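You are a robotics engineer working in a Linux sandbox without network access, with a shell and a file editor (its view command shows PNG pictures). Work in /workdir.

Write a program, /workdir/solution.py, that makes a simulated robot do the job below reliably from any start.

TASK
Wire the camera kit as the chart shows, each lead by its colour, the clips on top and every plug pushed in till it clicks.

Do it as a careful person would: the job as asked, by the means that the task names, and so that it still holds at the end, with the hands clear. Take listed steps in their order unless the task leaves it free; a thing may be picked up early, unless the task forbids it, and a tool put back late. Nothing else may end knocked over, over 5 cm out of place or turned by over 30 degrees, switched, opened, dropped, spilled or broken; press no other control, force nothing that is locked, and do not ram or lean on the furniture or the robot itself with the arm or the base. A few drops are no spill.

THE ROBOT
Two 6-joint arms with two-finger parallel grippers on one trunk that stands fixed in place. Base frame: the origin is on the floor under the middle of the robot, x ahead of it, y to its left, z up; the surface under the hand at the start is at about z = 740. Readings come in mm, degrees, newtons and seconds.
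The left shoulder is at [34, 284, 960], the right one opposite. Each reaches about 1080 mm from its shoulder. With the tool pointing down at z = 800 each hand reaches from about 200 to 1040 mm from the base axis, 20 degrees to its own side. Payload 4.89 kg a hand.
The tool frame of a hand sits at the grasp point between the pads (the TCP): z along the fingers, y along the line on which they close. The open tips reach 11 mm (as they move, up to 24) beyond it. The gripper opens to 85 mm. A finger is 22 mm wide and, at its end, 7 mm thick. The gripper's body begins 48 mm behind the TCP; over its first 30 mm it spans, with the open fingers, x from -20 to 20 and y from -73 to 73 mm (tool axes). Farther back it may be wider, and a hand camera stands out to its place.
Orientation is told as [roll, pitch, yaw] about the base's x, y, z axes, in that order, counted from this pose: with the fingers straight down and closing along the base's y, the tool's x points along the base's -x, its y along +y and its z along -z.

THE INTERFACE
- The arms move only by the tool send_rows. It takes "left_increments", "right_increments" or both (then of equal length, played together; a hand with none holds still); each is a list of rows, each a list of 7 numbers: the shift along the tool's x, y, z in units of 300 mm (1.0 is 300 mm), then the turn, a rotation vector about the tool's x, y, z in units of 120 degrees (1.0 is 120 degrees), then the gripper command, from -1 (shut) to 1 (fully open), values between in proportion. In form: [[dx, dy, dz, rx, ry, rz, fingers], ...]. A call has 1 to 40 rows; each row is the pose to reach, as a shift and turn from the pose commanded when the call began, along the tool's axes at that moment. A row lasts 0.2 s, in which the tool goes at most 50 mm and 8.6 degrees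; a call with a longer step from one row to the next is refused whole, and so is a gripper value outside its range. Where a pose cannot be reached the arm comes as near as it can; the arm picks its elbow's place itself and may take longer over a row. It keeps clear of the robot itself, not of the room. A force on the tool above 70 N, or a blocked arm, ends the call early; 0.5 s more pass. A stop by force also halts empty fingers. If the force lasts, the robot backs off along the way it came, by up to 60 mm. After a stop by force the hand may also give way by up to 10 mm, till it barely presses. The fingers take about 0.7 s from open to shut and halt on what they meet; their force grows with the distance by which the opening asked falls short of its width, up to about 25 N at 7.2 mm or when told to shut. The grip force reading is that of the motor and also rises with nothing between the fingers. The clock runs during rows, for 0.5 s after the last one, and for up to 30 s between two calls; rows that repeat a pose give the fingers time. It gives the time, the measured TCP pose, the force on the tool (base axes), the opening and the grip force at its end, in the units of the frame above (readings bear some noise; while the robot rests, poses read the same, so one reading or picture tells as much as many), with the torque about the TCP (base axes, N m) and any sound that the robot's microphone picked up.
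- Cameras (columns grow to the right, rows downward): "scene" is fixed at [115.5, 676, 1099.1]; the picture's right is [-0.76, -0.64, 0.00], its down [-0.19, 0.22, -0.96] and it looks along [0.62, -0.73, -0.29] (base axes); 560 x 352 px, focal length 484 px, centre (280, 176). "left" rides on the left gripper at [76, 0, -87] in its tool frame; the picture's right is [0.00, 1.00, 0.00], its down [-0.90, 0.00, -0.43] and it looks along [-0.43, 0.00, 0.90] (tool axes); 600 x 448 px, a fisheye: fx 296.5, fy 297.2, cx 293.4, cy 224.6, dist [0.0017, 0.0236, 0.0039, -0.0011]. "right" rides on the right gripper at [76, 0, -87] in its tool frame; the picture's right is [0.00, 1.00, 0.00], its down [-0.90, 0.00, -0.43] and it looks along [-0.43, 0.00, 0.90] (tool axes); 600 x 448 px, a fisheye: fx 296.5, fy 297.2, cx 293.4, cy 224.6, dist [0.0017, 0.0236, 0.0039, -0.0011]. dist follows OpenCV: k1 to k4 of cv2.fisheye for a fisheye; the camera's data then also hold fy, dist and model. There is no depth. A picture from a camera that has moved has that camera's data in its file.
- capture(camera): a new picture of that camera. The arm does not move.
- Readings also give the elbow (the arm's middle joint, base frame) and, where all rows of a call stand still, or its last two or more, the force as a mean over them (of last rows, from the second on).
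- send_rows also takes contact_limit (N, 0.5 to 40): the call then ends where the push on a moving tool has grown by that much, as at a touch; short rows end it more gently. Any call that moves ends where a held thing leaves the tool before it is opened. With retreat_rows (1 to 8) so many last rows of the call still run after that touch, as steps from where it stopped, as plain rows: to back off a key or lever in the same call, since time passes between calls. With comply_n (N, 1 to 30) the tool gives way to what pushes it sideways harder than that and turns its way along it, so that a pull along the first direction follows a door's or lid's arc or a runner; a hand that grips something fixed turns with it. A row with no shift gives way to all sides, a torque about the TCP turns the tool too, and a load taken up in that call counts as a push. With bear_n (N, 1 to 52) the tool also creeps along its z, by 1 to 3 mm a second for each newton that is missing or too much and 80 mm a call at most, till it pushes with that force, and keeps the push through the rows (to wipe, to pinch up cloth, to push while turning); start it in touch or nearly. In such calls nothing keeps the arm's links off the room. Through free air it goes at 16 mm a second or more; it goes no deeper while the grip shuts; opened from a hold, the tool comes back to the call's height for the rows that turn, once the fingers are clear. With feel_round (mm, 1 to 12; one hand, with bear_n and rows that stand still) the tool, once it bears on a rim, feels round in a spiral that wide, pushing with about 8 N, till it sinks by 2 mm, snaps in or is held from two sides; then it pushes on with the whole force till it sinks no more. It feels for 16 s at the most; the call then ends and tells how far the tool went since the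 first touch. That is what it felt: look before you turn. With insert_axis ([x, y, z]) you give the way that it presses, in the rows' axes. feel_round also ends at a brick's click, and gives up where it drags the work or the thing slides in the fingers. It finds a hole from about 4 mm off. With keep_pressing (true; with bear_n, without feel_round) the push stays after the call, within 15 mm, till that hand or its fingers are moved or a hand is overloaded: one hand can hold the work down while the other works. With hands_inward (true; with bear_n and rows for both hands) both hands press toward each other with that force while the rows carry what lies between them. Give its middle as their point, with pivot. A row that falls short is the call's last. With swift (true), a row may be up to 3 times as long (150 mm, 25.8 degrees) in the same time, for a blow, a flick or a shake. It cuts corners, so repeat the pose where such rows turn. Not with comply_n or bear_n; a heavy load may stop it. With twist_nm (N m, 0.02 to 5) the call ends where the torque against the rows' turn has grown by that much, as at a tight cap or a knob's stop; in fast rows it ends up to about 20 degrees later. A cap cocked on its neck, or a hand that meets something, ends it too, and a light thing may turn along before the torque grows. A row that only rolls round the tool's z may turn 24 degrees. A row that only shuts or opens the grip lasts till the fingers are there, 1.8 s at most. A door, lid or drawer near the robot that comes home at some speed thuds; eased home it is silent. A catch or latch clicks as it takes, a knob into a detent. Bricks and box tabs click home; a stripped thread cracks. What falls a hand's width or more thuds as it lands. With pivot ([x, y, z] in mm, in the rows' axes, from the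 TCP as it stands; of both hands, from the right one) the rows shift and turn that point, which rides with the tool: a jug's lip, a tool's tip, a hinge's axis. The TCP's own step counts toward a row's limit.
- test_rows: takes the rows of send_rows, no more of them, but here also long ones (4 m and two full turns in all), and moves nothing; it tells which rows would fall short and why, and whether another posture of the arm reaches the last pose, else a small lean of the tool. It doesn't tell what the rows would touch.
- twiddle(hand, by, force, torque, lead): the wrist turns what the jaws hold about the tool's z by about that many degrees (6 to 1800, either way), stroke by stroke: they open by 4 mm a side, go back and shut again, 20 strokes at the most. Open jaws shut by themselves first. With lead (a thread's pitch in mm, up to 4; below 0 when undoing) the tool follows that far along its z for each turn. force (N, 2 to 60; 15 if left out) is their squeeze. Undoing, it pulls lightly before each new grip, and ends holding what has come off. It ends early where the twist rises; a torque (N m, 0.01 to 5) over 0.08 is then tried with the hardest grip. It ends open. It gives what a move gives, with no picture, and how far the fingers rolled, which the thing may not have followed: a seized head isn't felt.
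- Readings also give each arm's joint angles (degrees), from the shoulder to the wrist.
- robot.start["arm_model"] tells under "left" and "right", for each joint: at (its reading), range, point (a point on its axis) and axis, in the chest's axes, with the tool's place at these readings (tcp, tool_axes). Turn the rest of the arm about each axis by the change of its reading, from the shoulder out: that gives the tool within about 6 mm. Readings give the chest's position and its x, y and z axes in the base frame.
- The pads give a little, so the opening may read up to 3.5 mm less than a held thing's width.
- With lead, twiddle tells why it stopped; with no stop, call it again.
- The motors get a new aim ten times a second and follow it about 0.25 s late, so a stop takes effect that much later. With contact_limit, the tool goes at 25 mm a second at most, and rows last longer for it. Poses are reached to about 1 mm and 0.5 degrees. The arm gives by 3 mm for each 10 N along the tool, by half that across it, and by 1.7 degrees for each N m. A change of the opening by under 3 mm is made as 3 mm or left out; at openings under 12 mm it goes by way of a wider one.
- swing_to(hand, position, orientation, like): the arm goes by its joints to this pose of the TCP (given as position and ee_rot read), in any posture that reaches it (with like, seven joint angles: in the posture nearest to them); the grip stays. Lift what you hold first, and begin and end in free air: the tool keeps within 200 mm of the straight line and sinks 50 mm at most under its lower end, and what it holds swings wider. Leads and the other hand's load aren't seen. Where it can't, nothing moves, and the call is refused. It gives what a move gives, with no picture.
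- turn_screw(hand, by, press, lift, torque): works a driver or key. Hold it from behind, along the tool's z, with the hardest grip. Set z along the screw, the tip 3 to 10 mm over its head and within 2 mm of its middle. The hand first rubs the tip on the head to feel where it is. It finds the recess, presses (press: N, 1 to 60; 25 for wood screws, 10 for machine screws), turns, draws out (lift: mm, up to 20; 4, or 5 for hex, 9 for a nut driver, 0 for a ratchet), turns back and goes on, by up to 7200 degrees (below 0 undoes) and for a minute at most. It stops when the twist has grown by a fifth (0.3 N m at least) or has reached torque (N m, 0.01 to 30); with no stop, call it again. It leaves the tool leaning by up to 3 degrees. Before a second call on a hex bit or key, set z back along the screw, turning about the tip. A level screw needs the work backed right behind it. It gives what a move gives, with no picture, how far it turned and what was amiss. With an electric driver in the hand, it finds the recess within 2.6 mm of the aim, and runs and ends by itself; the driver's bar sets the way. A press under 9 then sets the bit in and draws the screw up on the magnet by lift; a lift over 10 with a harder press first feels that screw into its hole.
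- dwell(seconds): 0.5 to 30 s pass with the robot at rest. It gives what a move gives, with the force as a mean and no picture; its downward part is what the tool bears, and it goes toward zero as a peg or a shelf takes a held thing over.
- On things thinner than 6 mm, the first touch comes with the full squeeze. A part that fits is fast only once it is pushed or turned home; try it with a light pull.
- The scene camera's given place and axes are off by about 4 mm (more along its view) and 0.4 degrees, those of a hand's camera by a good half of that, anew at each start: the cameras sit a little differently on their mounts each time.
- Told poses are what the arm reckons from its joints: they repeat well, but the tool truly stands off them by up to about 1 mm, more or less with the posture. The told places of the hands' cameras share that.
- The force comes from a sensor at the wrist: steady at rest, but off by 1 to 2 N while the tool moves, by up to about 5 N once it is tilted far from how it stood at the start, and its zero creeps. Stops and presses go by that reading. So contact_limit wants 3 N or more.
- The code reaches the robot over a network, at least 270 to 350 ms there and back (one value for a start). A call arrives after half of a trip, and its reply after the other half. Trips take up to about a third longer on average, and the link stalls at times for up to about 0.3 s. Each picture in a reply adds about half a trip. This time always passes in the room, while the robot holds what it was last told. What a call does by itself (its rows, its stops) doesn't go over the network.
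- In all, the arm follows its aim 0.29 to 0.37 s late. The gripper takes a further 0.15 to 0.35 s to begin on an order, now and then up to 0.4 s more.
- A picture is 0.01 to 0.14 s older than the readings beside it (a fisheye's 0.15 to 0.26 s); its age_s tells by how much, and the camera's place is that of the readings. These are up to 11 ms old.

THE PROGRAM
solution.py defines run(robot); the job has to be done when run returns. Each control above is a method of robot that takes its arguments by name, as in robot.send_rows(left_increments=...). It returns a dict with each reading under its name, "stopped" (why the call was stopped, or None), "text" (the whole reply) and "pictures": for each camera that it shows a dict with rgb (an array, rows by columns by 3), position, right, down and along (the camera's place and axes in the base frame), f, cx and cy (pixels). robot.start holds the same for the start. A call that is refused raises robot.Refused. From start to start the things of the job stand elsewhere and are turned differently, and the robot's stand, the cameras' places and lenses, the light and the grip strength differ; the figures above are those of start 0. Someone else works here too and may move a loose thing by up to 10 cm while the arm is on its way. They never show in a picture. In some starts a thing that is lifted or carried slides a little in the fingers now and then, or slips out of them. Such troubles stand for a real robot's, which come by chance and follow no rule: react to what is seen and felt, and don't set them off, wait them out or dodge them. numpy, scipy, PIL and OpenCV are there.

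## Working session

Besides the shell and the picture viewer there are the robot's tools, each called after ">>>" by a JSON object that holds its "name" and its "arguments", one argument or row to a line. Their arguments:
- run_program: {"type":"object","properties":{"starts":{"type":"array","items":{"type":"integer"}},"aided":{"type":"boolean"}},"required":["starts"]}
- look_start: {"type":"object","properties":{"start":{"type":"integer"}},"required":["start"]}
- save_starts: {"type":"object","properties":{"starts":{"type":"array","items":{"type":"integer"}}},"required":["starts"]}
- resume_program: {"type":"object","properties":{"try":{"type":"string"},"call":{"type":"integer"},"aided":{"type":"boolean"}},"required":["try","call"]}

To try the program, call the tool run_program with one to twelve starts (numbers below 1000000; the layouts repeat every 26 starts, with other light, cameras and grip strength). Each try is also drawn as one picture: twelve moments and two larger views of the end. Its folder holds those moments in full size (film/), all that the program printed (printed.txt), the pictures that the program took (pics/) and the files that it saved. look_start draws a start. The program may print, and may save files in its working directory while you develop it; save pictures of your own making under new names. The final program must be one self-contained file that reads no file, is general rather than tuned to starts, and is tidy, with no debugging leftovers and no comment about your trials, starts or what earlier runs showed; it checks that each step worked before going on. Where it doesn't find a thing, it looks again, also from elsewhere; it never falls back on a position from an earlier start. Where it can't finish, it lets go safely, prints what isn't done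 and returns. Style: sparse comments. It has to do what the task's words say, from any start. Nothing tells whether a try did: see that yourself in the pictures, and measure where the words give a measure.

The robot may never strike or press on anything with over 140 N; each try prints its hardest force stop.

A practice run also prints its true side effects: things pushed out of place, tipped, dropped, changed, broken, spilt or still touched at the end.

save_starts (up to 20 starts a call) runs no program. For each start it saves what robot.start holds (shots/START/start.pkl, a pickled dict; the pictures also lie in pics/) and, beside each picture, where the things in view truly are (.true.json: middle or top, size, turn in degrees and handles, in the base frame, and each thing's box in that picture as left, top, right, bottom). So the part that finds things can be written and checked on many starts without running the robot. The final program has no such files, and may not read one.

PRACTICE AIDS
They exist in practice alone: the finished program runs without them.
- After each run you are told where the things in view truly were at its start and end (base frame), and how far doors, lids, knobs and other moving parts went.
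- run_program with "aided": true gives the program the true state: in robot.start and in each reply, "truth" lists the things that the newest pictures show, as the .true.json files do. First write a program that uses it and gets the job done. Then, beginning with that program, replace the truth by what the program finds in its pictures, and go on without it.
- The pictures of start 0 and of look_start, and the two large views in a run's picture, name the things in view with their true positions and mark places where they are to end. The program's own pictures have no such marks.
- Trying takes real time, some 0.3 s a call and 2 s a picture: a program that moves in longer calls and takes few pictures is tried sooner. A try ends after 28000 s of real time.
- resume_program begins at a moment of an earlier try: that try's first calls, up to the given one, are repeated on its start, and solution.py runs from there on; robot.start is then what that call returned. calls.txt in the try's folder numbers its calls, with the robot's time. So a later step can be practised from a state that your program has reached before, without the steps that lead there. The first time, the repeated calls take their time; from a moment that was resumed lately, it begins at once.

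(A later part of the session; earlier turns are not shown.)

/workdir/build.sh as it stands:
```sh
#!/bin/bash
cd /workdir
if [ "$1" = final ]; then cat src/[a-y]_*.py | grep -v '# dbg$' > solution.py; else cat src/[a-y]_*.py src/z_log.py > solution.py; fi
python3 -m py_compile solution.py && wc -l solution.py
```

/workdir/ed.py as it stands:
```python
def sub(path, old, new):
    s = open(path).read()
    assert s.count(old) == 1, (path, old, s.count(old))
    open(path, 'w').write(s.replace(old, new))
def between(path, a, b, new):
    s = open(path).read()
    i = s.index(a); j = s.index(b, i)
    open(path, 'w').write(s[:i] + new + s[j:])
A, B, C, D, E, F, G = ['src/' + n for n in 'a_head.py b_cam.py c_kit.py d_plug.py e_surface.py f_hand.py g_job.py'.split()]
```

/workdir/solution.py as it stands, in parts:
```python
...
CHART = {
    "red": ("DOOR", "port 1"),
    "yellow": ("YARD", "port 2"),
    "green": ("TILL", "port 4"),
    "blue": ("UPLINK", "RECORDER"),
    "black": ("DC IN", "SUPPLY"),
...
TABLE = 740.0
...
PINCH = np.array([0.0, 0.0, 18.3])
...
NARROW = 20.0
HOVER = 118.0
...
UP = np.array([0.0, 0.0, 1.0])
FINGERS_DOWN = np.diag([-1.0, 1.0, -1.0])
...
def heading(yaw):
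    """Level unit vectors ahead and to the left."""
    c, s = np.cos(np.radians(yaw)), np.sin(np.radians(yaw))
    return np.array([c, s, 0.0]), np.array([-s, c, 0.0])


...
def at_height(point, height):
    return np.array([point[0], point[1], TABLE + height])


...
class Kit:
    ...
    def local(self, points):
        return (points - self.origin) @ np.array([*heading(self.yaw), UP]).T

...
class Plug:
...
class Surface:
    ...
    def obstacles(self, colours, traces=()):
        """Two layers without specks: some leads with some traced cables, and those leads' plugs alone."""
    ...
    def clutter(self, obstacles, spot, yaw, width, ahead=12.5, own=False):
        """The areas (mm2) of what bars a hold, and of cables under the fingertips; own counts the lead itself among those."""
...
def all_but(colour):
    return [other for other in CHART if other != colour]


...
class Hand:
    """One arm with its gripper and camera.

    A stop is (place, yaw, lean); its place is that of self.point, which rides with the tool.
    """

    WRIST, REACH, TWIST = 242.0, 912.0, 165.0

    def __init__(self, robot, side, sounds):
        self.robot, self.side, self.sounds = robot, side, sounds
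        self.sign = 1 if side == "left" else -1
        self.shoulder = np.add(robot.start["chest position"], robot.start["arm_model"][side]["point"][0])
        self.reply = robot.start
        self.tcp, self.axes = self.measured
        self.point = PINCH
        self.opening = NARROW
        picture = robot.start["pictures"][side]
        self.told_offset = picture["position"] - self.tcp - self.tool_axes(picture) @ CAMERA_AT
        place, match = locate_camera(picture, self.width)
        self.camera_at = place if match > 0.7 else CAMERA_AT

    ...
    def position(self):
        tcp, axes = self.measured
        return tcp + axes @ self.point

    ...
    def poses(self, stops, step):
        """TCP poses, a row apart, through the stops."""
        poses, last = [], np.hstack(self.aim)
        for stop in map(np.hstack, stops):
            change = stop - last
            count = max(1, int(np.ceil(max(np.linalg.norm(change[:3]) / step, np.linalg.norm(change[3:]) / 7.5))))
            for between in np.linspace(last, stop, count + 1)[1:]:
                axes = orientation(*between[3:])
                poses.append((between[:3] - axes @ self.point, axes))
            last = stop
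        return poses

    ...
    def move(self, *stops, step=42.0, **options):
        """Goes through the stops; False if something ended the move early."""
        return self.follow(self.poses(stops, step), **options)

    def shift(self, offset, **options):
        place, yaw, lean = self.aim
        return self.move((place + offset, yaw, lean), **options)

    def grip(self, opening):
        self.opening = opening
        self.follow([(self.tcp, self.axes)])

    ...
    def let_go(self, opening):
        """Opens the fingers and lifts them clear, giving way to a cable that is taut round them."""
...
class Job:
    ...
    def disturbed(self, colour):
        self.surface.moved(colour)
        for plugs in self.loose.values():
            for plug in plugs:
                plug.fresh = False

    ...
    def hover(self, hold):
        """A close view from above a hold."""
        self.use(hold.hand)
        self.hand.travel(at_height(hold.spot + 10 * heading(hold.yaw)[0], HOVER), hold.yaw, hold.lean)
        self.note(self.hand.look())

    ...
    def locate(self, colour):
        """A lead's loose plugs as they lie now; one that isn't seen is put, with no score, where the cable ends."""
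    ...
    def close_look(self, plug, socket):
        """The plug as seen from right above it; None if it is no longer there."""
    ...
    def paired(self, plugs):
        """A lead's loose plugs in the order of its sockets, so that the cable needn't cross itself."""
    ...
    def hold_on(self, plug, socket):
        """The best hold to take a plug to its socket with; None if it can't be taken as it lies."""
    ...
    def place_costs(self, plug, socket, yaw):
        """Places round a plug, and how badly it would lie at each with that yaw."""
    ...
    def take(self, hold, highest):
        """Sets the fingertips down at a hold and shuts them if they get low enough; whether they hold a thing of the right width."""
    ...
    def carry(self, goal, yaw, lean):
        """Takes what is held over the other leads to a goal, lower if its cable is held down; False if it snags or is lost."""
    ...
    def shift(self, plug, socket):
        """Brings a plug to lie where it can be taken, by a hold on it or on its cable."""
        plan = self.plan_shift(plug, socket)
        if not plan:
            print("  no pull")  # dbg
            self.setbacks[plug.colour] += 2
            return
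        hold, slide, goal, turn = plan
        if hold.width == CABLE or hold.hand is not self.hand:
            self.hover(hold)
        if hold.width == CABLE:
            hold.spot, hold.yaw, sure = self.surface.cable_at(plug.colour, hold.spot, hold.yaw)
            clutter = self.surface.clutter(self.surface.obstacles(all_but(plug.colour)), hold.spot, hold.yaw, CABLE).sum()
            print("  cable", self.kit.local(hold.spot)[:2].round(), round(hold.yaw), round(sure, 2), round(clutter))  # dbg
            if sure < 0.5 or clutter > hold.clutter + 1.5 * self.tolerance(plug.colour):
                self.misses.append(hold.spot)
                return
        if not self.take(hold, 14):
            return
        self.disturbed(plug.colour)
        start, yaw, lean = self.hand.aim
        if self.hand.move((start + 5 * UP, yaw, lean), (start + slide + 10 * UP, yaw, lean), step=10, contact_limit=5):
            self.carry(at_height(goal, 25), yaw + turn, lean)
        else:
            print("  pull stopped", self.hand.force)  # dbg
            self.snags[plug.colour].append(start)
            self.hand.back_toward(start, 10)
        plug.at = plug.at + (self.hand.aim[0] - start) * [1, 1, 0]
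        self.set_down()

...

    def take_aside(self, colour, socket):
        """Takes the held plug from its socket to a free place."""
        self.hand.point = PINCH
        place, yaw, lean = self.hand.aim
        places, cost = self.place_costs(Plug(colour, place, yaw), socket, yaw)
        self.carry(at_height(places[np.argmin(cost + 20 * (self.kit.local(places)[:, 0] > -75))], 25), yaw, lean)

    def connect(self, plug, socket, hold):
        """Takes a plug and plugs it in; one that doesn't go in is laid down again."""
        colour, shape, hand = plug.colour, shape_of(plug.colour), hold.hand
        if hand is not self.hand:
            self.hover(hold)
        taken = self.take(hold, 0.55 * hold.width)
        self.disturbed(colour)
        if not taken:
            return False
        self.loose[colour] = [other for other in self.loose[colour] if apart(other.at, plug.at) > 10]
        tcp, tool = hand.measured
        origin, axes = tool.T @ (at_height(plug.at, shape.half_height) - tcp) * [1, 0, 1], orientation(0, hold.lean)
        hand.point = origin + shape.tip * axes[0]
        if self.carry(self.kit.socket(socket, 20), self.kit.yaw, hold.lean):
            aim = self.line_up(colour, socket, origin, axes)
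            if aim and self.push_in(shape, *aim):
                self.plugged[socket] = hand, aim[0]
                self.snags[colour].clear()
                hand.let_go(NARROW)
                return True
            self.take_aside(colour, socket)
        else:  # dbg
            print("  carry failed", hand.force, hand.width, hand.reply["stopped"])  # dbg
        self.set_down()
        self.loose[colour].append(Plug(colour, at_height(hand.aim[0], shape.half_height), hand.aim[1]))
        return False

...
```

View /workdir/runs/028_start104/film.png

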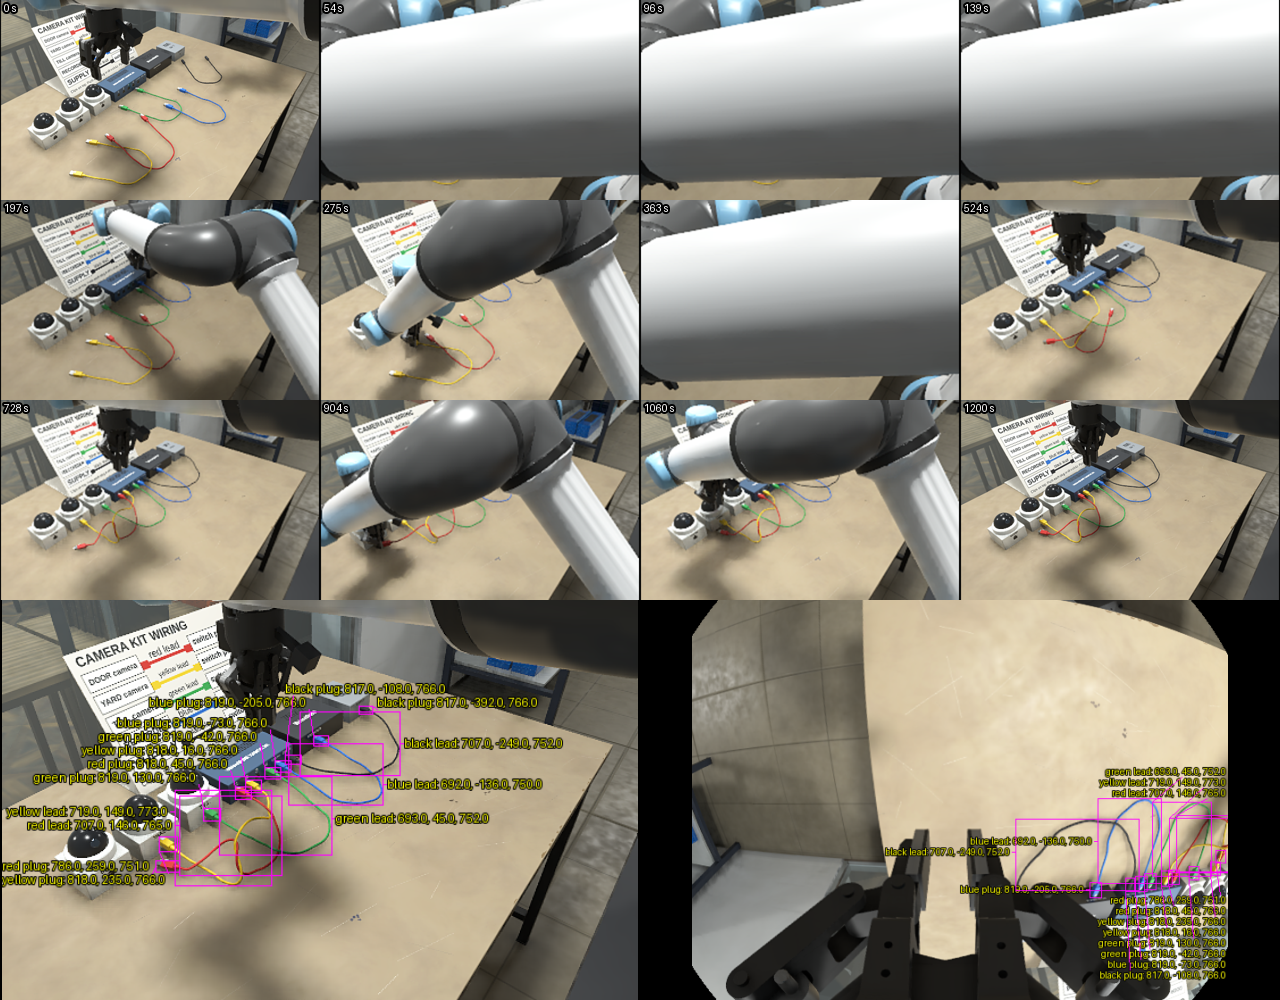

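```bash
cd /workdir && cat rp.py; python3 rp.py 028_start104:187,190,192,197,214,233,239,248,273
```

```text
"""Offline replay helpers: pictures of a run by call number."""
import glob, pickle, re, cv2, numpy as np
exec(''.join(open(f).read() for f in sorted(glob.glob('/workdir/src/[a-y]_*.py'))))
import lib
def rgb(path): return cv2.imread(path)[:, :, ::-1].copy()
class Run:
    def __init__(s, name):
        s.name = name; d = f'/workdir/runs/{name}'
        s.start, s.log = pickle.load(open(d + '/log.pkl', 'rb'))
        files = [f for f in sorted(glob.glob(d + '/pics/*.png')) if '/000_' not in f]
        calls = [i + 1 for i, x in enumerate(s.log) if x[0] == 'capture']
        s.files = dict(zip(calls, files)); s.calls = calls
        for c in s.start['pictures']: s.start['pictures'][c]['rgb'] = rgb(f'{d}/pics/000_{c}.png')
        s.hands = {}
        for side in ('left', 'right'):
            s.hands[side] = Hand(s, side, [])
        s._kit = None
    def capture(s, camera):
        r = dict(s.log[s.cur - 1][2]); r['pictures'] = {camera: dict(r['pictures'][camera], rgb=rgb(s.files[s.cur]))}
        return r
    def view(s, call):
        s.cur = call; side = s.log[call - 1][1]['camera']
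        return s.hands[side].look()
    def truth(s, call): return s.log[call - 1][2].get('truth', [])
    @property
    def kit(s):
        if s._kit is None: s._kit = find_kit([s.view(c) for c in s.calls[:2]])
        return s._kit
def sheet(ims, cols, path, labels=None):
    ims = [np.ascontiguousarray(i) for i in ims]
    if labels:
        for i, l in zip(ims, labels): cv2.putText(i, str(l), (4, 16), 0, .55, (255, 255, 255), 3); cv2.putText(i, str(l), (4, 16), 0, .55, (0, 0, 0), 1)
    while len(ims) % cols: ims.append(np.zeros_like(ims[0]))
    lib.save(path, np.vstack([np.hstack(ims[i:i + cols]) for i in range(0, len(ims), cols)]))
if __name__ == '__main__':
    import sys
    ims = []; lab = []
    for a in sys.argv[1:]:
        n, cs = a.split(':'); r = Run(n)
        for c in cs.split(','):
            c = max(k for k in r.calls if k <= int(c)); ims.append(rgb(r.files[int(c)])[::-1, ::-1]); lab.append(f'{n} {c}')
    sheet(ims, 2 if len(ims) < 5 else 3, 'v/s.png', lab)
```

View /workdir/v/s.png

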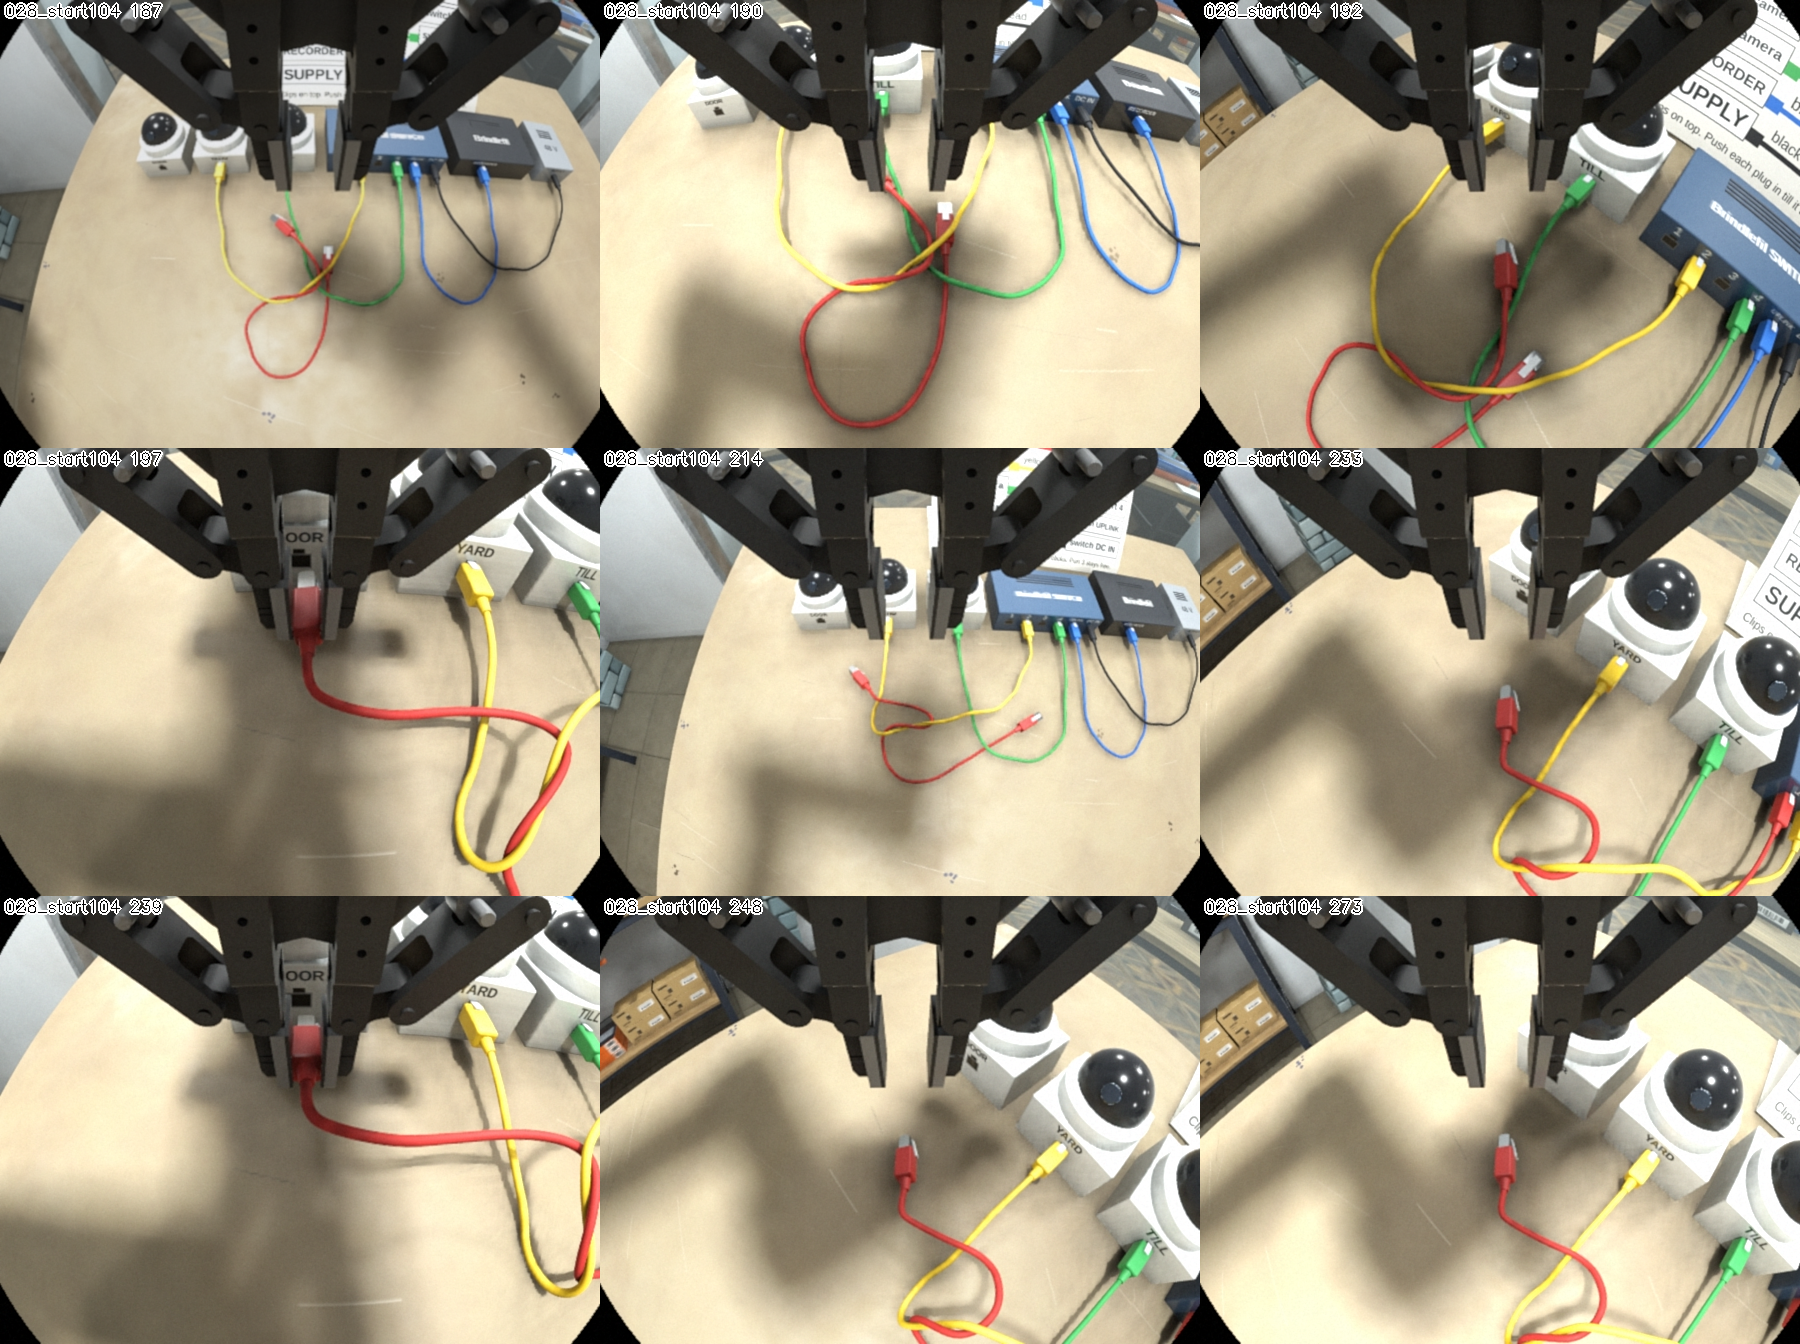

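```bash
cd /workdir && sed -n 258,328p src/g_job.py; cat mkresume.py; cat lib.py | head -30
```

```text
        return min(options, key=lambda option: option[0])[1]

    def place_costs(self, plug, socket, yaw):
        """Places round a plug, and how badly it would lie at each with that yaw."""
        places = plug.at + lattice(*[np.arange(-240, 241, 6)] * 2, [0]).reshape(-1, 3)
        places = places[self.kit.on_worktop(places, 25) & (self.kit.local(places)[:, 0] < -58)]
        crowd = self.surface.crowd(self.in_the_way(plug))
        cost = sum(1.5 * self.surface.sample(crowd, places + ahead * heading(yaw)[0]) for ahead in (-10, 15))
        cost += apart(places, self.kit.socket(socket, 60)) / 150 + 2 * ramp(apart(places, plug.at), 30, 15)
        return places, cost + sum(2 * ramp(apart(places, end.at), 90, 35) for end in self.other_ends(plug))

    def spots_along(self, plug):
        """Where a lead may be taken to move a plug: the way back from it, and a hold that heads toward it."""
        colour = plug.colour
        near, far = self.in_the_way(plug), self.surface.obstacles(all_but(colour))
        fixed = [self.trace(end)[0] for other in all_but(colour) for end in self.seated(other)]
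        found = [(back, plug.at - back * heading(plug.yaw)[0], plug.yaw, 2 * shape_of(colour).half_width)
                 for back in (0, 7, 14, -8, -15, -22) if plug.score]
        for end in [plug] + self.other_ends(plug):
            spots, yaws = self.trace(end)
            for i in range(3, len(spots) - 2, 2):
                back, yaw = (20 + 5 * i, yaws[i] + 180) if end is plug else (LEAD - 20 - 5 * i, yaws[i])
                on_cable = self.surface.sample(self.surface.layers[colour], spots[i - 2:i + 3]).mean() > 0.45
                if on_cable and (0 if end is plug else 80) < back < 260:
                    found.append((back, spots[i], yaw, CABLE))
        for back, spot, yaw, width in found:
            on_plug = width > CABLE
            barred, cables = self.surface.clutter(near if back < 80 else far, spot, yaw, width, own=on_plug and plug.range < 300)
            # A cable that lies right under this one is hidden, but would be taken with it.
            hidden = any(apart(spots, spot).min() < 9 for spots in fixed)
            clutter = 2 * barred if on_plug else barred + cables + 100 * hidden
            if clutter < 55 + self.tolerance(colour):
                yield back, Hold(self.hand, spot, yaw, 0.0, width, on_plug and cables > 10, clutter)

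    def plan_shift(self, plug, socket):
        """The best way to bring a plug to a free place: a hold, a slide out from under things, and the hand's goal and turn."""
        upright = np.clip(self.kit.yaw - unwound(plug, socket), -100, 100)
        costs = {turn: self.place_costs(plug, socket, plug.yaw + turn) for turn in (upright, upright / 2, 0.0)}
        options = []
        for (back, hold), turn in product(self.spots_along(plug), costs):
            places, cost = costs[turn]
            moves, lengths = places - plug.at, apart(places, plug.at)
            goals = places + Rotation.from_euler("z", turn, degrees=True).apply(hold.spot - plug.at)
            if back <= 55:
                # The plug follows the hand, but a cable that is pushed back springs out again.
                cost = cost + lengths / (250 if hold.width > CABLE else 120) + 1.2 * ramp(-moves @ heading(plug.yaw)[0], 0, 120)
                cost += abs(upright - turn) / 60
            elif turn == 0:
                cost = cost + 1 + lengths / 120 + 20 * (moves @ (hold.spot - plug.at) < 0.8 * lengths * apart(hold.spot, plug.at))
            else:
                continue
            cost += abs(back) / 80 + 0.4 * hold.raised + max(0, hold.clutter - 12) / 15
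            cost += sum(1.5 * (apart(hold.spot, missed) < 12) for missed in self.misses)
            cost += sum(2 * ramp(apart(hold.spot, snag), 40, 20) for snag in self.snags[plug.colour])
            cost += sum(20 * (apart(goals, end.at) > LEAD - back - 80) for end in self.seated(plug.colour))
            cost += self.chance.uniform(0, 0.2 * self.setbacks[plug.colour])
            options += [(cost[i], back, hold, goals[i], turn) for i in np.argsort(cost)[:60:12] if cost[i] < 20]
        for _, back, hold, goal, turn in sorted(options, key=lambda option: option[0]):
            yaws = sorted((wrap(hold.yaw), wrap(hold.yaw + 180)), key=lambda yaw: abs(yaw + turn / 2))
            for yaw, lean in product(yaws, (0, LEANS[1])):
                stops = (at_height(hold.spot, standing(lean)), yaw, lean), (at_height(goal, standing(lean)), yaw + turn, lean)
                hand = min(self.hands, key=lambda hand: self.effort(hand, *stops))
                if self.effort(hand, *stops) < np.inf and not any(self.collides(*stop, self.plugged) for stop in stops):
                    print("  pull plan", plug.colour, self.kit.local(hold.spot)[:2].round(), round(yaw), (goal - hold.spot)[:2].round(), "back", back, "turn", round(turn), "raised", hold.raised, "clutter", round(hold.clutter), "cost", round(_, 2), len(options))  # dbg
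                    return replace(hold, hand=hand, yaw=yaw, lean=lean), -np.clip(2 * back, 0, 45) * heading(hold.yaw)[0], goal, turn
        return None

    # Handling

    def take(self, hold, highest):
        """Sets the fingertips down at a hold and shuts them if they get low enough; whether they hold a thing of the right width."""
"""Builds a solution.py that goes on from a call of an earlier (aided) try."""
from rp import *
import sys, subprocess
name, call = sys.argv[1], int(sys.argv[2])
steps = int(sys.argv[3]) if len(sys.argv) > 3 else 60
r = Run(name); kit = r.kit
cal = {s: (h.shoulder.tolist(), h.told_offset.tolist(), h.camera_at.tolist()) for s, h in r.hands.items()}
plugged = {}
for l in open(f'runs/{name}/say.txt'):
    c = int(l[1:l.index(']')]); t = l[l.index(']') + 1:]
    if c > call: break
    m = re.match(r"   close (.+?) \[.*\('(left|right)'", t)
    if m: sock, side = m[1], m[2]
    m = re.search(r'socket \[(.*?)\]', t)
    if m: off = np.array(m[1].split(), float)
    if t.startswith('   home') and 'snap' in t: plugged[sock] = (int(side == 'right'), (kit.socket(sock) + off).tolist())
if len(sys.argv) > 4: plugged = {k: v for k, v in plugged.items() if k not in sys.argv[4].split(',')}
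print(list(plugged))
subprocess.run(['./build.sh'])
src = open('solution.py').read()
src = src.replace("for _ in range(60):", f"for _ in range({steps}):").replace("> 1200:", "> 2200:")
src += f'''

def _init(self, robot, side, sounds):
    self.robot, self.side, self.sounds = robot, side, sounds
    self.sign = 1 if side == "left" else -1
    self.reply = robot.start
    self.tcp, self.axes = self.measured
    self.point, self.opening = PINCH, NARROW
    self.shoulder, self.told_offset, self.camera_at = map(np.array, {cal!r}[side])
Hand.__init__ = _init
def _survey(self):
    self.kit = Kit(np.array({kit.origin.tolist()!r}), {float(kit.yaw)!r})
    self.surface = Surface(self.kit)
    self.plugged = {{k: (self.hands[h], np.array(m)) for k, (h, m) in {plugged!r}.items()}}
    self.hand = min(self.hands, key=lambda h: abs(h.tcp[1]))
    return True
Job.survey = _survey
'''
open('solution.py', 'w').write(src)
import numpy as np, cv2, pickle
from scipy.spatial.transform import Rotation as Rot
R0=np.diag([-1.,1,-1])
def ori(roll=0,pitch=0,yaw=0):
    return Rot.from_euler('xyz',[roll,pitch,yaw],degrees=True).as_matrix()@R0
class Cam:
    def __init__(s,p):
        s.rgb=p['rgb']; s.o=np.array(p['position'],float)
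        M=np.array([p['right'],p['down'],p['along']],float)
        u,_,vt=np.linalg.svd(M); s.M=u@vt
        s.fx=p['f']; s.fy=p.get('fy',p['f']); s.cx=p['cx']; s.cy=p['cy']
        s.k=np.array(p['dist']) if p.get('model')=='fisheye' else None
    def project(s,P):
        q=(np.asarray(P,float)-s.o)@s.M.T
        if s.k is None:
            return np.stack([s.fx*q[...,0]/q[...,2]+s.cx,s.fy*q[...,1]/q[...,2]+s.cy],-1)
        r=np.hypot(q[...,0],q[...,1])+1e-9; t=np.arctan2(r,q[...,2]); t2=t*t
        d=t*(1+t2*(s.k[0]+t2*(s.k[1]+t2*(s.k[2]+t2*s.k[3]))))/r
        return np.stack([s.fx*q[...,0]*d+s.cx,s.fy*q[...,1]*d+s.cy],-1)
    def ray(s,uv):
        uv=np.asarray(uv,float); a=(uv[...,0]-s.cx)/s.fx; b=(uv[...,1]-s.cy)/s.fy
        if s.k is None: v=np.stack([a,b,np.ones_like(a)],-1); v/=np.linalg.norm(v,axis=-1,keepdims=True); return v@s.M
        d=np.hypot(a,b)+1e-9; t=d.copy()
        for _ in range(12):
            t2=t*t; t=d/(1+t2*(s.k[0]+t2*(s.k[1]+t2*(s.k[2]+t2*s.k[3]))))
        return np.stack([a/d*np.sin(t),b/d*np.sin(t),np.cos(t)],-1)@s.M
    def onz(s,uv,z):
        v=s.ray(uv); return s.o+v*((z-s.o[2])/v[...,2:3])
    def sample(s,P,interp=cv2.INTER_CUBIC):
        uv=s.project(P).astype(np.float32)
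```

```bash
cd /workdir && python3 rp.py 028_start104:6,114,116,133,148,403,405,418 && ls runs | grep -n "start78\|start0$\|start26\|start52"
```

```text
2:004_start0
3:005_start0
4:006_start0
5:007_start0
6:008_start0
8:009_start0
53:017_start26
85:021_start52
96:022_start78
113:027_start78
```

View /workdir/v/s.png

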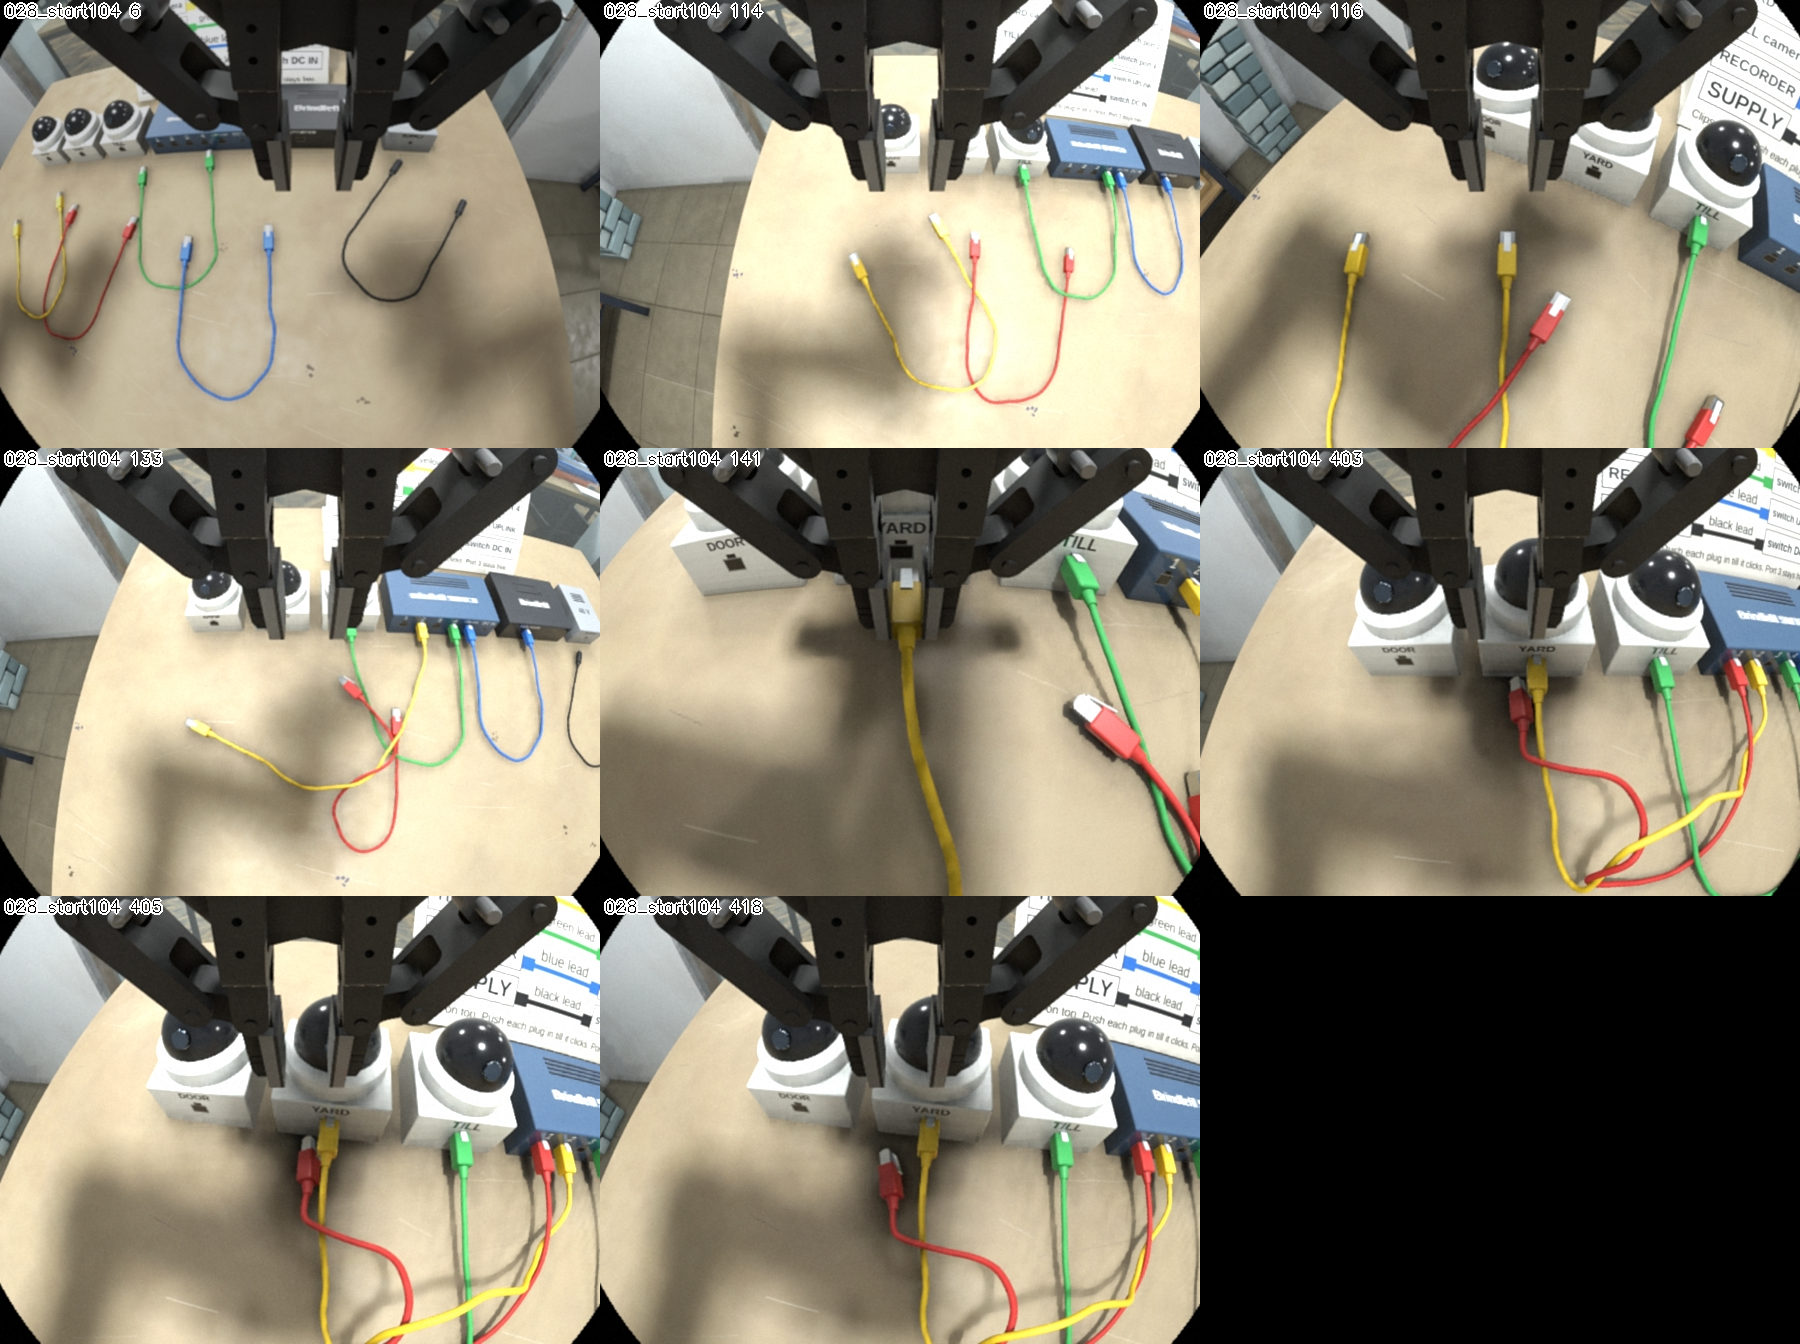

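```bash
cd /workdir && cp -r src old/src_v8_028 && cat > /tmp/e2.py <<'EOF'
from ed import *
sub(F, '''    A stop is (place, yaw, lean); its place is that of self.point, which rides with the tool.
''', '''    A stop is (place, yaw, lean); its place is that of self.point, which rides with the tool. All stops share self.roll.
''')
sub(F, '''        self.point = PINCH
        self.opening = NARROW
        picture =''', '''        self.point, self.roll = PINCH, 0.0
        self.opening = NARROW
        picture =''')
sub(F, '''    @property
    def aim(self):
        """The stop commanded last."""
        _, lean, yaw = Rotation.from_matrix(self.axes @ FINGERS_DOWN).as_euler("xyz", degrees=True)
''', '''    @property
    def angles(self):
        return Rotation.from_matrix(self.axes @ FINGERS_DOWN).as_euler("xyz", degrees=True)

    @property
    def aim(self):
        """The stop commanded last."""
        _, lean, yaw = self.angles
''')
sub(F, '''        poses, last = [], np.hstack(self.aim)
        for stop in map(np.hstack, stops):
''', '''        poses, last = [], np.hstack([*self.aim, self.angles[0]])
        for stop in [np.hstack([*stop, self.roll]) for stop in stops]:
''')
sub(G, '''    def take_aside(self, colour, socket):
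        """Takes the held plug from its socket to a free place."""
        self.hand.point = PINCH
        place, yaw, lean = self.hand.aim
        places, cost = self.place_costs(Plug(colour, place, yaw), socket, yaw)
        self.carry(at_height(places[np.argmin(cost + 20 * (self.kit.local(places)[:, 0] > -75))], 25), yaw, lean)
''', '''    def take_aside(self, colour, socket, room):
        """Takes the held plug to a free place, with some room between it and the devices."""
        self.hand.point = PINCH
        place, _, lean = self.hand.aim
        places, cost = self.place_costs(Plug(colour, place, self.kit.yaw), socket, self.kit.yaw)
        self.carry(at_height(places[np.argmin(cost + 20 * (self.kit.local(places)[:, 0] > -room))], 25), self.kit.yaw, lean)

    def tip_over(self, side):
        """Sets the held plug on its edge so that it falls over to a side (1 is the left)."""
        hand = self.hand
        place, yaw, lean = hand.aim
        hand.roll = -50.0 * side
        if hand.move((at_height(place, 32), yaw, lean), contact_limit=6):
            hand.move((at_height(place, 8), yaw, lean), step=3, contact_limit=4)
            print("  tipped at", (hand.position[2] - TABLE).round(1), hand.force, hand.width)  # dbg
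            hand.shift(2 * UP)
            hand.grip(hand.width + 4)
            hand.shift(25 * side * heading(yaw)[1] + 3 * UP, step=5, contact_limit=6)
        hand.roll = 0.0
        hand.shift(20 * UP)
''')
sub(G, "            self.take_aside(colour, socket)\n", "            self.take_aside(colour, socket, 75)\n")
sub(G, '''        if not self.take(hold, 14):
            return
        self.disturbed(plug.colour)
''', '''        taken = self.take(hold, 14)
        self.disturbed(plug.colour)
        if not taken:
            return
''')
EOF
PYTHONPATH=. python3 /tmp/e2.py && cat > exp_roll.py <<'EOF'

def _work(self):
    def freedom(colour):
        return sum(self.surface.clutter(self.surface.obstacles(all_but(colour)), p.at, p.yaw, 40, 40).sum() for p in self.loose[colour]) + 1000 * (len(self.loose[colour]) < 2)
    colours = sorted(["red", "yellow", "green", "blue"], key=freedom)[:2]
    for colour, sides in zip(colours, ((1, -1, -1, -1, 1, 1), (-1, 1, 1, 1))):
        self.lead = colour
        for side in sides + (0,):
            plugs = self.paired(self.locate(colour))
            if not plugs: continue
            socket = CHART[colour][0]
            plug = self.close_look(plugs[0], socket)
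            print("close", colour, plug and (self.kit.local(plug.at).round(), round(plug.yaw), round(plug.score, 2)), "next", side)
            if not plug or not side: continue
            self.misses.clear()
            hold = self.hold_on(plug, socket)
            if not hold:
                print("no hold"); continue
            if hold.hand is not self.hand: self.hover(hold)
            hand, (low, yaw, lean) = self.hand, hold.stop()
            hand.opening = NARROW + 2
            hand.move((at_height(low, HOVER - 25), yaw, lean), (low + 20 * UP, yaw, lean), step=28)
            hand.move((low + RAISE * UP, yaw, lean), step=4, contact_limit=5)
            hand.grip(0.0)
            print("  take", hand.width)
            self.disturbed(colour)
            self.take_aside(colour, socket, 110)
            self.tip_over(side)
            hand.let_go(NARROW)
            self.loose[colour] = [p for p in self.loose[colour] if p is not plug] + [Plug(colour, at_height(hand.aim[0], 6), 0)]
Job.work = _work
RAISE = 1.0
EOF
./build.sh && cat exp_roll.py >> solution.py
```

```text
1492 solution.py
```

>>> {"name": "run_program", "arguments": {
  "starts": [4,10,11,5],
  "aided": true
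}}

```text
start 4: the program ran to its end; ended at 429 s after 186 calls; force stops 0; side effects: none; picture: runs/029_start4/film.png
truly, at the start (base frame, mm): red lead middle [668.0, 51.0, 744.0]; red plug middle [789.0, 128.0, 746.0], turned -84.0 degrees; red plug middle [802.0, 0.0, 746.0], turned -84.0 degrees; yellow lead middle [570.0, 165.0, 743.0]; yellow plug middle [673.0, 265.0, 746.0], turned -72.0 degrees; yellow plug middle [712.0, 143.0, 746.0], turned -72.0 degrees; green lead middle [579.0, -55.0, 743.0]; green plug middle [689.0, 36.0, 746.0], turned -77.0 degrees; green plug middle [718.0, -89.0, 746.0], turned -77.0 degrees; blue lead middle [656.0, -184.0, 743.0]; blue plug middle [792.0, -141.0, 746.0], turned -99.0 degrees; blue plug middle [772.0, -268.0, 746.0], turned -99.0 degrees; black lead middle [542.0, -213.0, 744.0]; black plug middle [684.0, -219.0, 746.0], turned -119.0 degrees; black plug middle [621.0, -330.0, 746.0], turned -119.0 degrees
truly, at the end (base frame, mm): red lead middle [644.0, 167.0, 746.0]; red plug middle [728.0, 330.0, 746.0], turned -53.0 degrees; red plug middle [778.0, 36.0, 746.0], turned -117.0 degrees; yellow lead middle [571.0, 163.0, 743.0]; yellow plug middle [673.0, 265.0, 746.0], turned -71.0 degrees; yellow plug middle [715.0, 130.0, 746.0], turned -79.0 degrees; green lead middle [593.0, 53.0, 744.0]; green plug middle [700.0, 168.0, 746.0], turned -83.0 degrees; green plug middle [721.0, -86.0, 746.0], turned -118.0 degrees; blue lead middle [656.0, -184.0, 743.0]; blue plug middle [792.0, -141.0, 746.0], turned -99.0 degrees; blue plug middle [772.0, -268.0, 746.0], turned -99.0 degrees; black lead middle [542.0, -213.0, 744.0]; black plug middle [684.0, -219.0, 746.0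], turned -119.0 degrees; black plug middle [621.0, -330.0, 746.0], turned -119.0 degrees
not done: no plug in DOOR, YARD, TILL, port 1, port 2, port 4, UPLINK, DC IN, RECORDER, SUPPLY
real 1011 in calls 939 pictures 28 78

start 10: the program ran to its end; ended at 413 s after 186 calls; force stops 0; side effects: none; picture: runs/029_start10/film.png
truly, at the start (base frame, mm): red lead middle [557.0, 25.0, 744.0]; red plug middle [669.0, 109.0, 746.0], turned -80.0 degrees; red plug middle [698.0, -12.0, 747.0], turned -81.0 degrees; yellow lead middle [557.0, 234.0, 743.0]; yellow plug middle [690.0, 286.0, 746.0], turned -95.0 degrees; yellow plug middle [679.0, 158.0, 746.0], turned -95.0 degrees; green lead middle [661.0, 12.0, 743.0]; green plug middle [775.0, 100.0, 746.0], turned -79.0 degrees; green plug middle [799.0, -26.0, 746.0], turned -78.0 degrees; blue lead middle [651.0, -132.0, 743.0]; blue plug middle [782.0, -73.0, 746.0], turned -92.0 degrees; blue plug middle [777.0, -201.0, 746.0], turned -92.0 degrees; black lead middle [524.0, -384.0, 743.0]; black plug middle [646.0, -312.0, 746.0], turned -86.0 degrees; black plug middle [654.0, -440.0, 746.0], turned -86.0 degrees
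truly, at the end (base frame, mm): red lead middle [615.0, 197.0, 746.0]; red plug middle [736.0, 335.0, 746.0], turned -69.0 degrees; red plug middle [696.0, 15.0, 747.0], turned -146.0 degrees; yellow lead middle [573.0, 227.0, 743.0]; yellow plug middle [719.0, 251.0, 746.0], turned -100.0 degrees; yellow plug middle [679.0, 158.0, 746.0], turned -94.0 degrees; green lead middle [661.0, 12.0, 743.0]; green plug middle [775.0, 100.0, 746.0], turned -79.0 degrees; green plug middle [799.0, -26.0, 746.0], turned -78.0 degrees; blue lead middle [651.0, -132.0, 743.0]; blue plug middle [782.0, -73.0, 746.0], turned -92.0 degrees; blue plug middle [777.0, -201.0, 746.0], turned -92.0 degrees; black lead middle [524.0, -384.0, 743.0]; black plug middle [646.0, -312.0, 746.0], turned -86.0 degrees; black plug middle [654.0, -440.0, 746.0], turned -86.0 degrees
not done: no plug in DOOR, YARD, TILL, port 1, port 2, port 4, UPLINK, DC IN, RECORDER, SUPPLY
real 967 in calls 890 pictures 28 81

start 11: the program ran to its end; ended at 440 s after 188 calls; force stops 0; side effects: none; picture: runs/029_start11/film.png
truly, at the start (base frame, mm): red lead middle [682.0, 71.0, 744.0]; red plug middle [773.0, 115.0, 746.0], turned -70.0 degrees; red plug middle [816.0, -5.0, 746.0], turned -70.0 degrees; yellow lead middle [562.0, 208.0, 743.0]; yellow plug middle [694.0, 262.0, 746.0], turned -94.0 degrees; yellow plug middle [685.0, 135.0, 746.0], turned -94.0 degrees; green lead middle [673.0, -168.0, 744.0]; green plug middle [770.0, -66.0, 746.0], turned -69.0 degrees; green plug middle [818.0, -184.0, 746.0], turned -70.0 degrees; blue lead middle [556.0, -123.0, 743.0]; blue plug middle [682.0, -56.0, 746.0], turned -88.0 degrees; blue plug middle [685.0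, -183.0, 746.0], turned -88.0 degrees; black lead middle [609.0, -363.0, 743.0]; black plug middle [694.0, -258.0, 746.0], turned -69.0 degrees; black plug middle [750.0, -355.0, 746.0], turned -61.0 degrees
truly, at the end (base frame, mm): red lead middle [672.0, 266.0, 746.0]; red plug middle [796.0, 363.0, 746.0], turned -61.0 degrees; red plug middle [737.0, 80.0, 746.0], turned -121.0 degrees; yellow lead middle [564.0, 210.0, 743.0]; yellow plug middle [694.0, 262.0, 746.0], turned -94.0 degrees; yellow plug middle [689.0, 158.0, 746.0], turned -82.0 degrees; green lead middle [695.0, -2.0, 748.0]; green plug middle [790.0, 172.0, 747.0], turned -51.0 degrees; green plug middle [802.0, -168.0, 746.0], turned -125.0 degrees; blue lead middle [571.0, -104.0, 743.0]; blue plug middle [682.0, -55.0, 746.0], turned -89.0 degrees; blue plug middle [696.0, -74.0, 746.0], turned -55.0 degrees; black lead middle [609.0, -363.0, 743.0]; black plug middle [694.0, -258.0, 746.0], turned -69.0 degrees; black plug middle [750.0, -355.0, 746.0], turned -61.0 degrees
not done: no plug in DOOR, YARD, TILL, port 1, port 2, port 4, UPLINK, DC IN, RECORDER, SUPPLY
real 1091 in calls 1022 pictures 28 77

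start 5: the program ran to its end; ended at 438 s after 186 calls; force stops 0; side effects: none; picture: runs/029_start5/film.png
truly, at the start (base frame, mm): red lead middle [609.0, 45.0, 744.0]; red plug middle [748.0, 83.0, 746.0], turned -100.0 degrees; red plug middle [723.0, -40.0, 746.0], turned -101.0 degrees; yellow lead middle [673.0, 314.0, 743.0]; yellow plug middle [816.0, 308.0, 746.0], turned -119.0 degrees; yellow plug middle [755.0, 196.0, 746.0], turned -119.0 degrees; green lead middle [680.0, 16.0, 743.0]; green plug middle [830.0, 61.0, 746.0], turned -97.0 degrees; green plug middle [782.0, -63.0, 746.0], turned -91.0 degrees; blue lead middle [635.0, -303.0, 743.0]; blue plug middle [737.0, -202.0, 746.0], turned -72.0 degrees; blue plug middle [776.0, -324.0, 746.0], turned -72.0 degrees; black lead middle [692.0, -474.0, 743.0]; black plug middle [789.0, -371.0, 746.0], turned -70.0 degrees; black plug middle [832.0, -491.0, 746.0], turned -70.0 degrees
truly, at the end (base frame, mm): red lead middle [607.0, 45.0, 744.0]; red plug middle [745.0, 94.0, 746.0], turned -93.0 degrees; red plug middle [723.0, -40.0, 746.0], turned -100.0 degrees; yellow lead middle [635.0, 261.0, 743.0]; yellow plug middle [772.0, 295.0, 746.0], turned -100.0 degrees; yellow plug middle [753.0, 200.0, 746.0], turned -91.0 degrees; green lead middle [652.0, 10.0, 743.0]; green plug middle [770.0, 27.0, 746.0], turned -111.0 degrees; green plug middle [784.0, -63.0, 746.0], turned -99.0 degrees; blue lead middle [635.0, -303.0, 743.0]; blue plug middle [737.0, -202.0, 746.0], turned -72.0 degrees; blue plug middle [776.0, -324.0, 746.0], turned -72.0 degrees; black lead middle [692.0, -474.0, 743.0]; black plug middle [789.0, -371.0, 746.0], turned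 -70.0 degrees; black plug middle [832.0, -491.0, 746.0], turned -70.0 degrees
not done: no plug in DOOR, YARD, TILL, port 1, port 2, port 4, UPLINK, DC IN, RECORDER, SUPPLY
real 952 in calls 875 pictures 28 78
```

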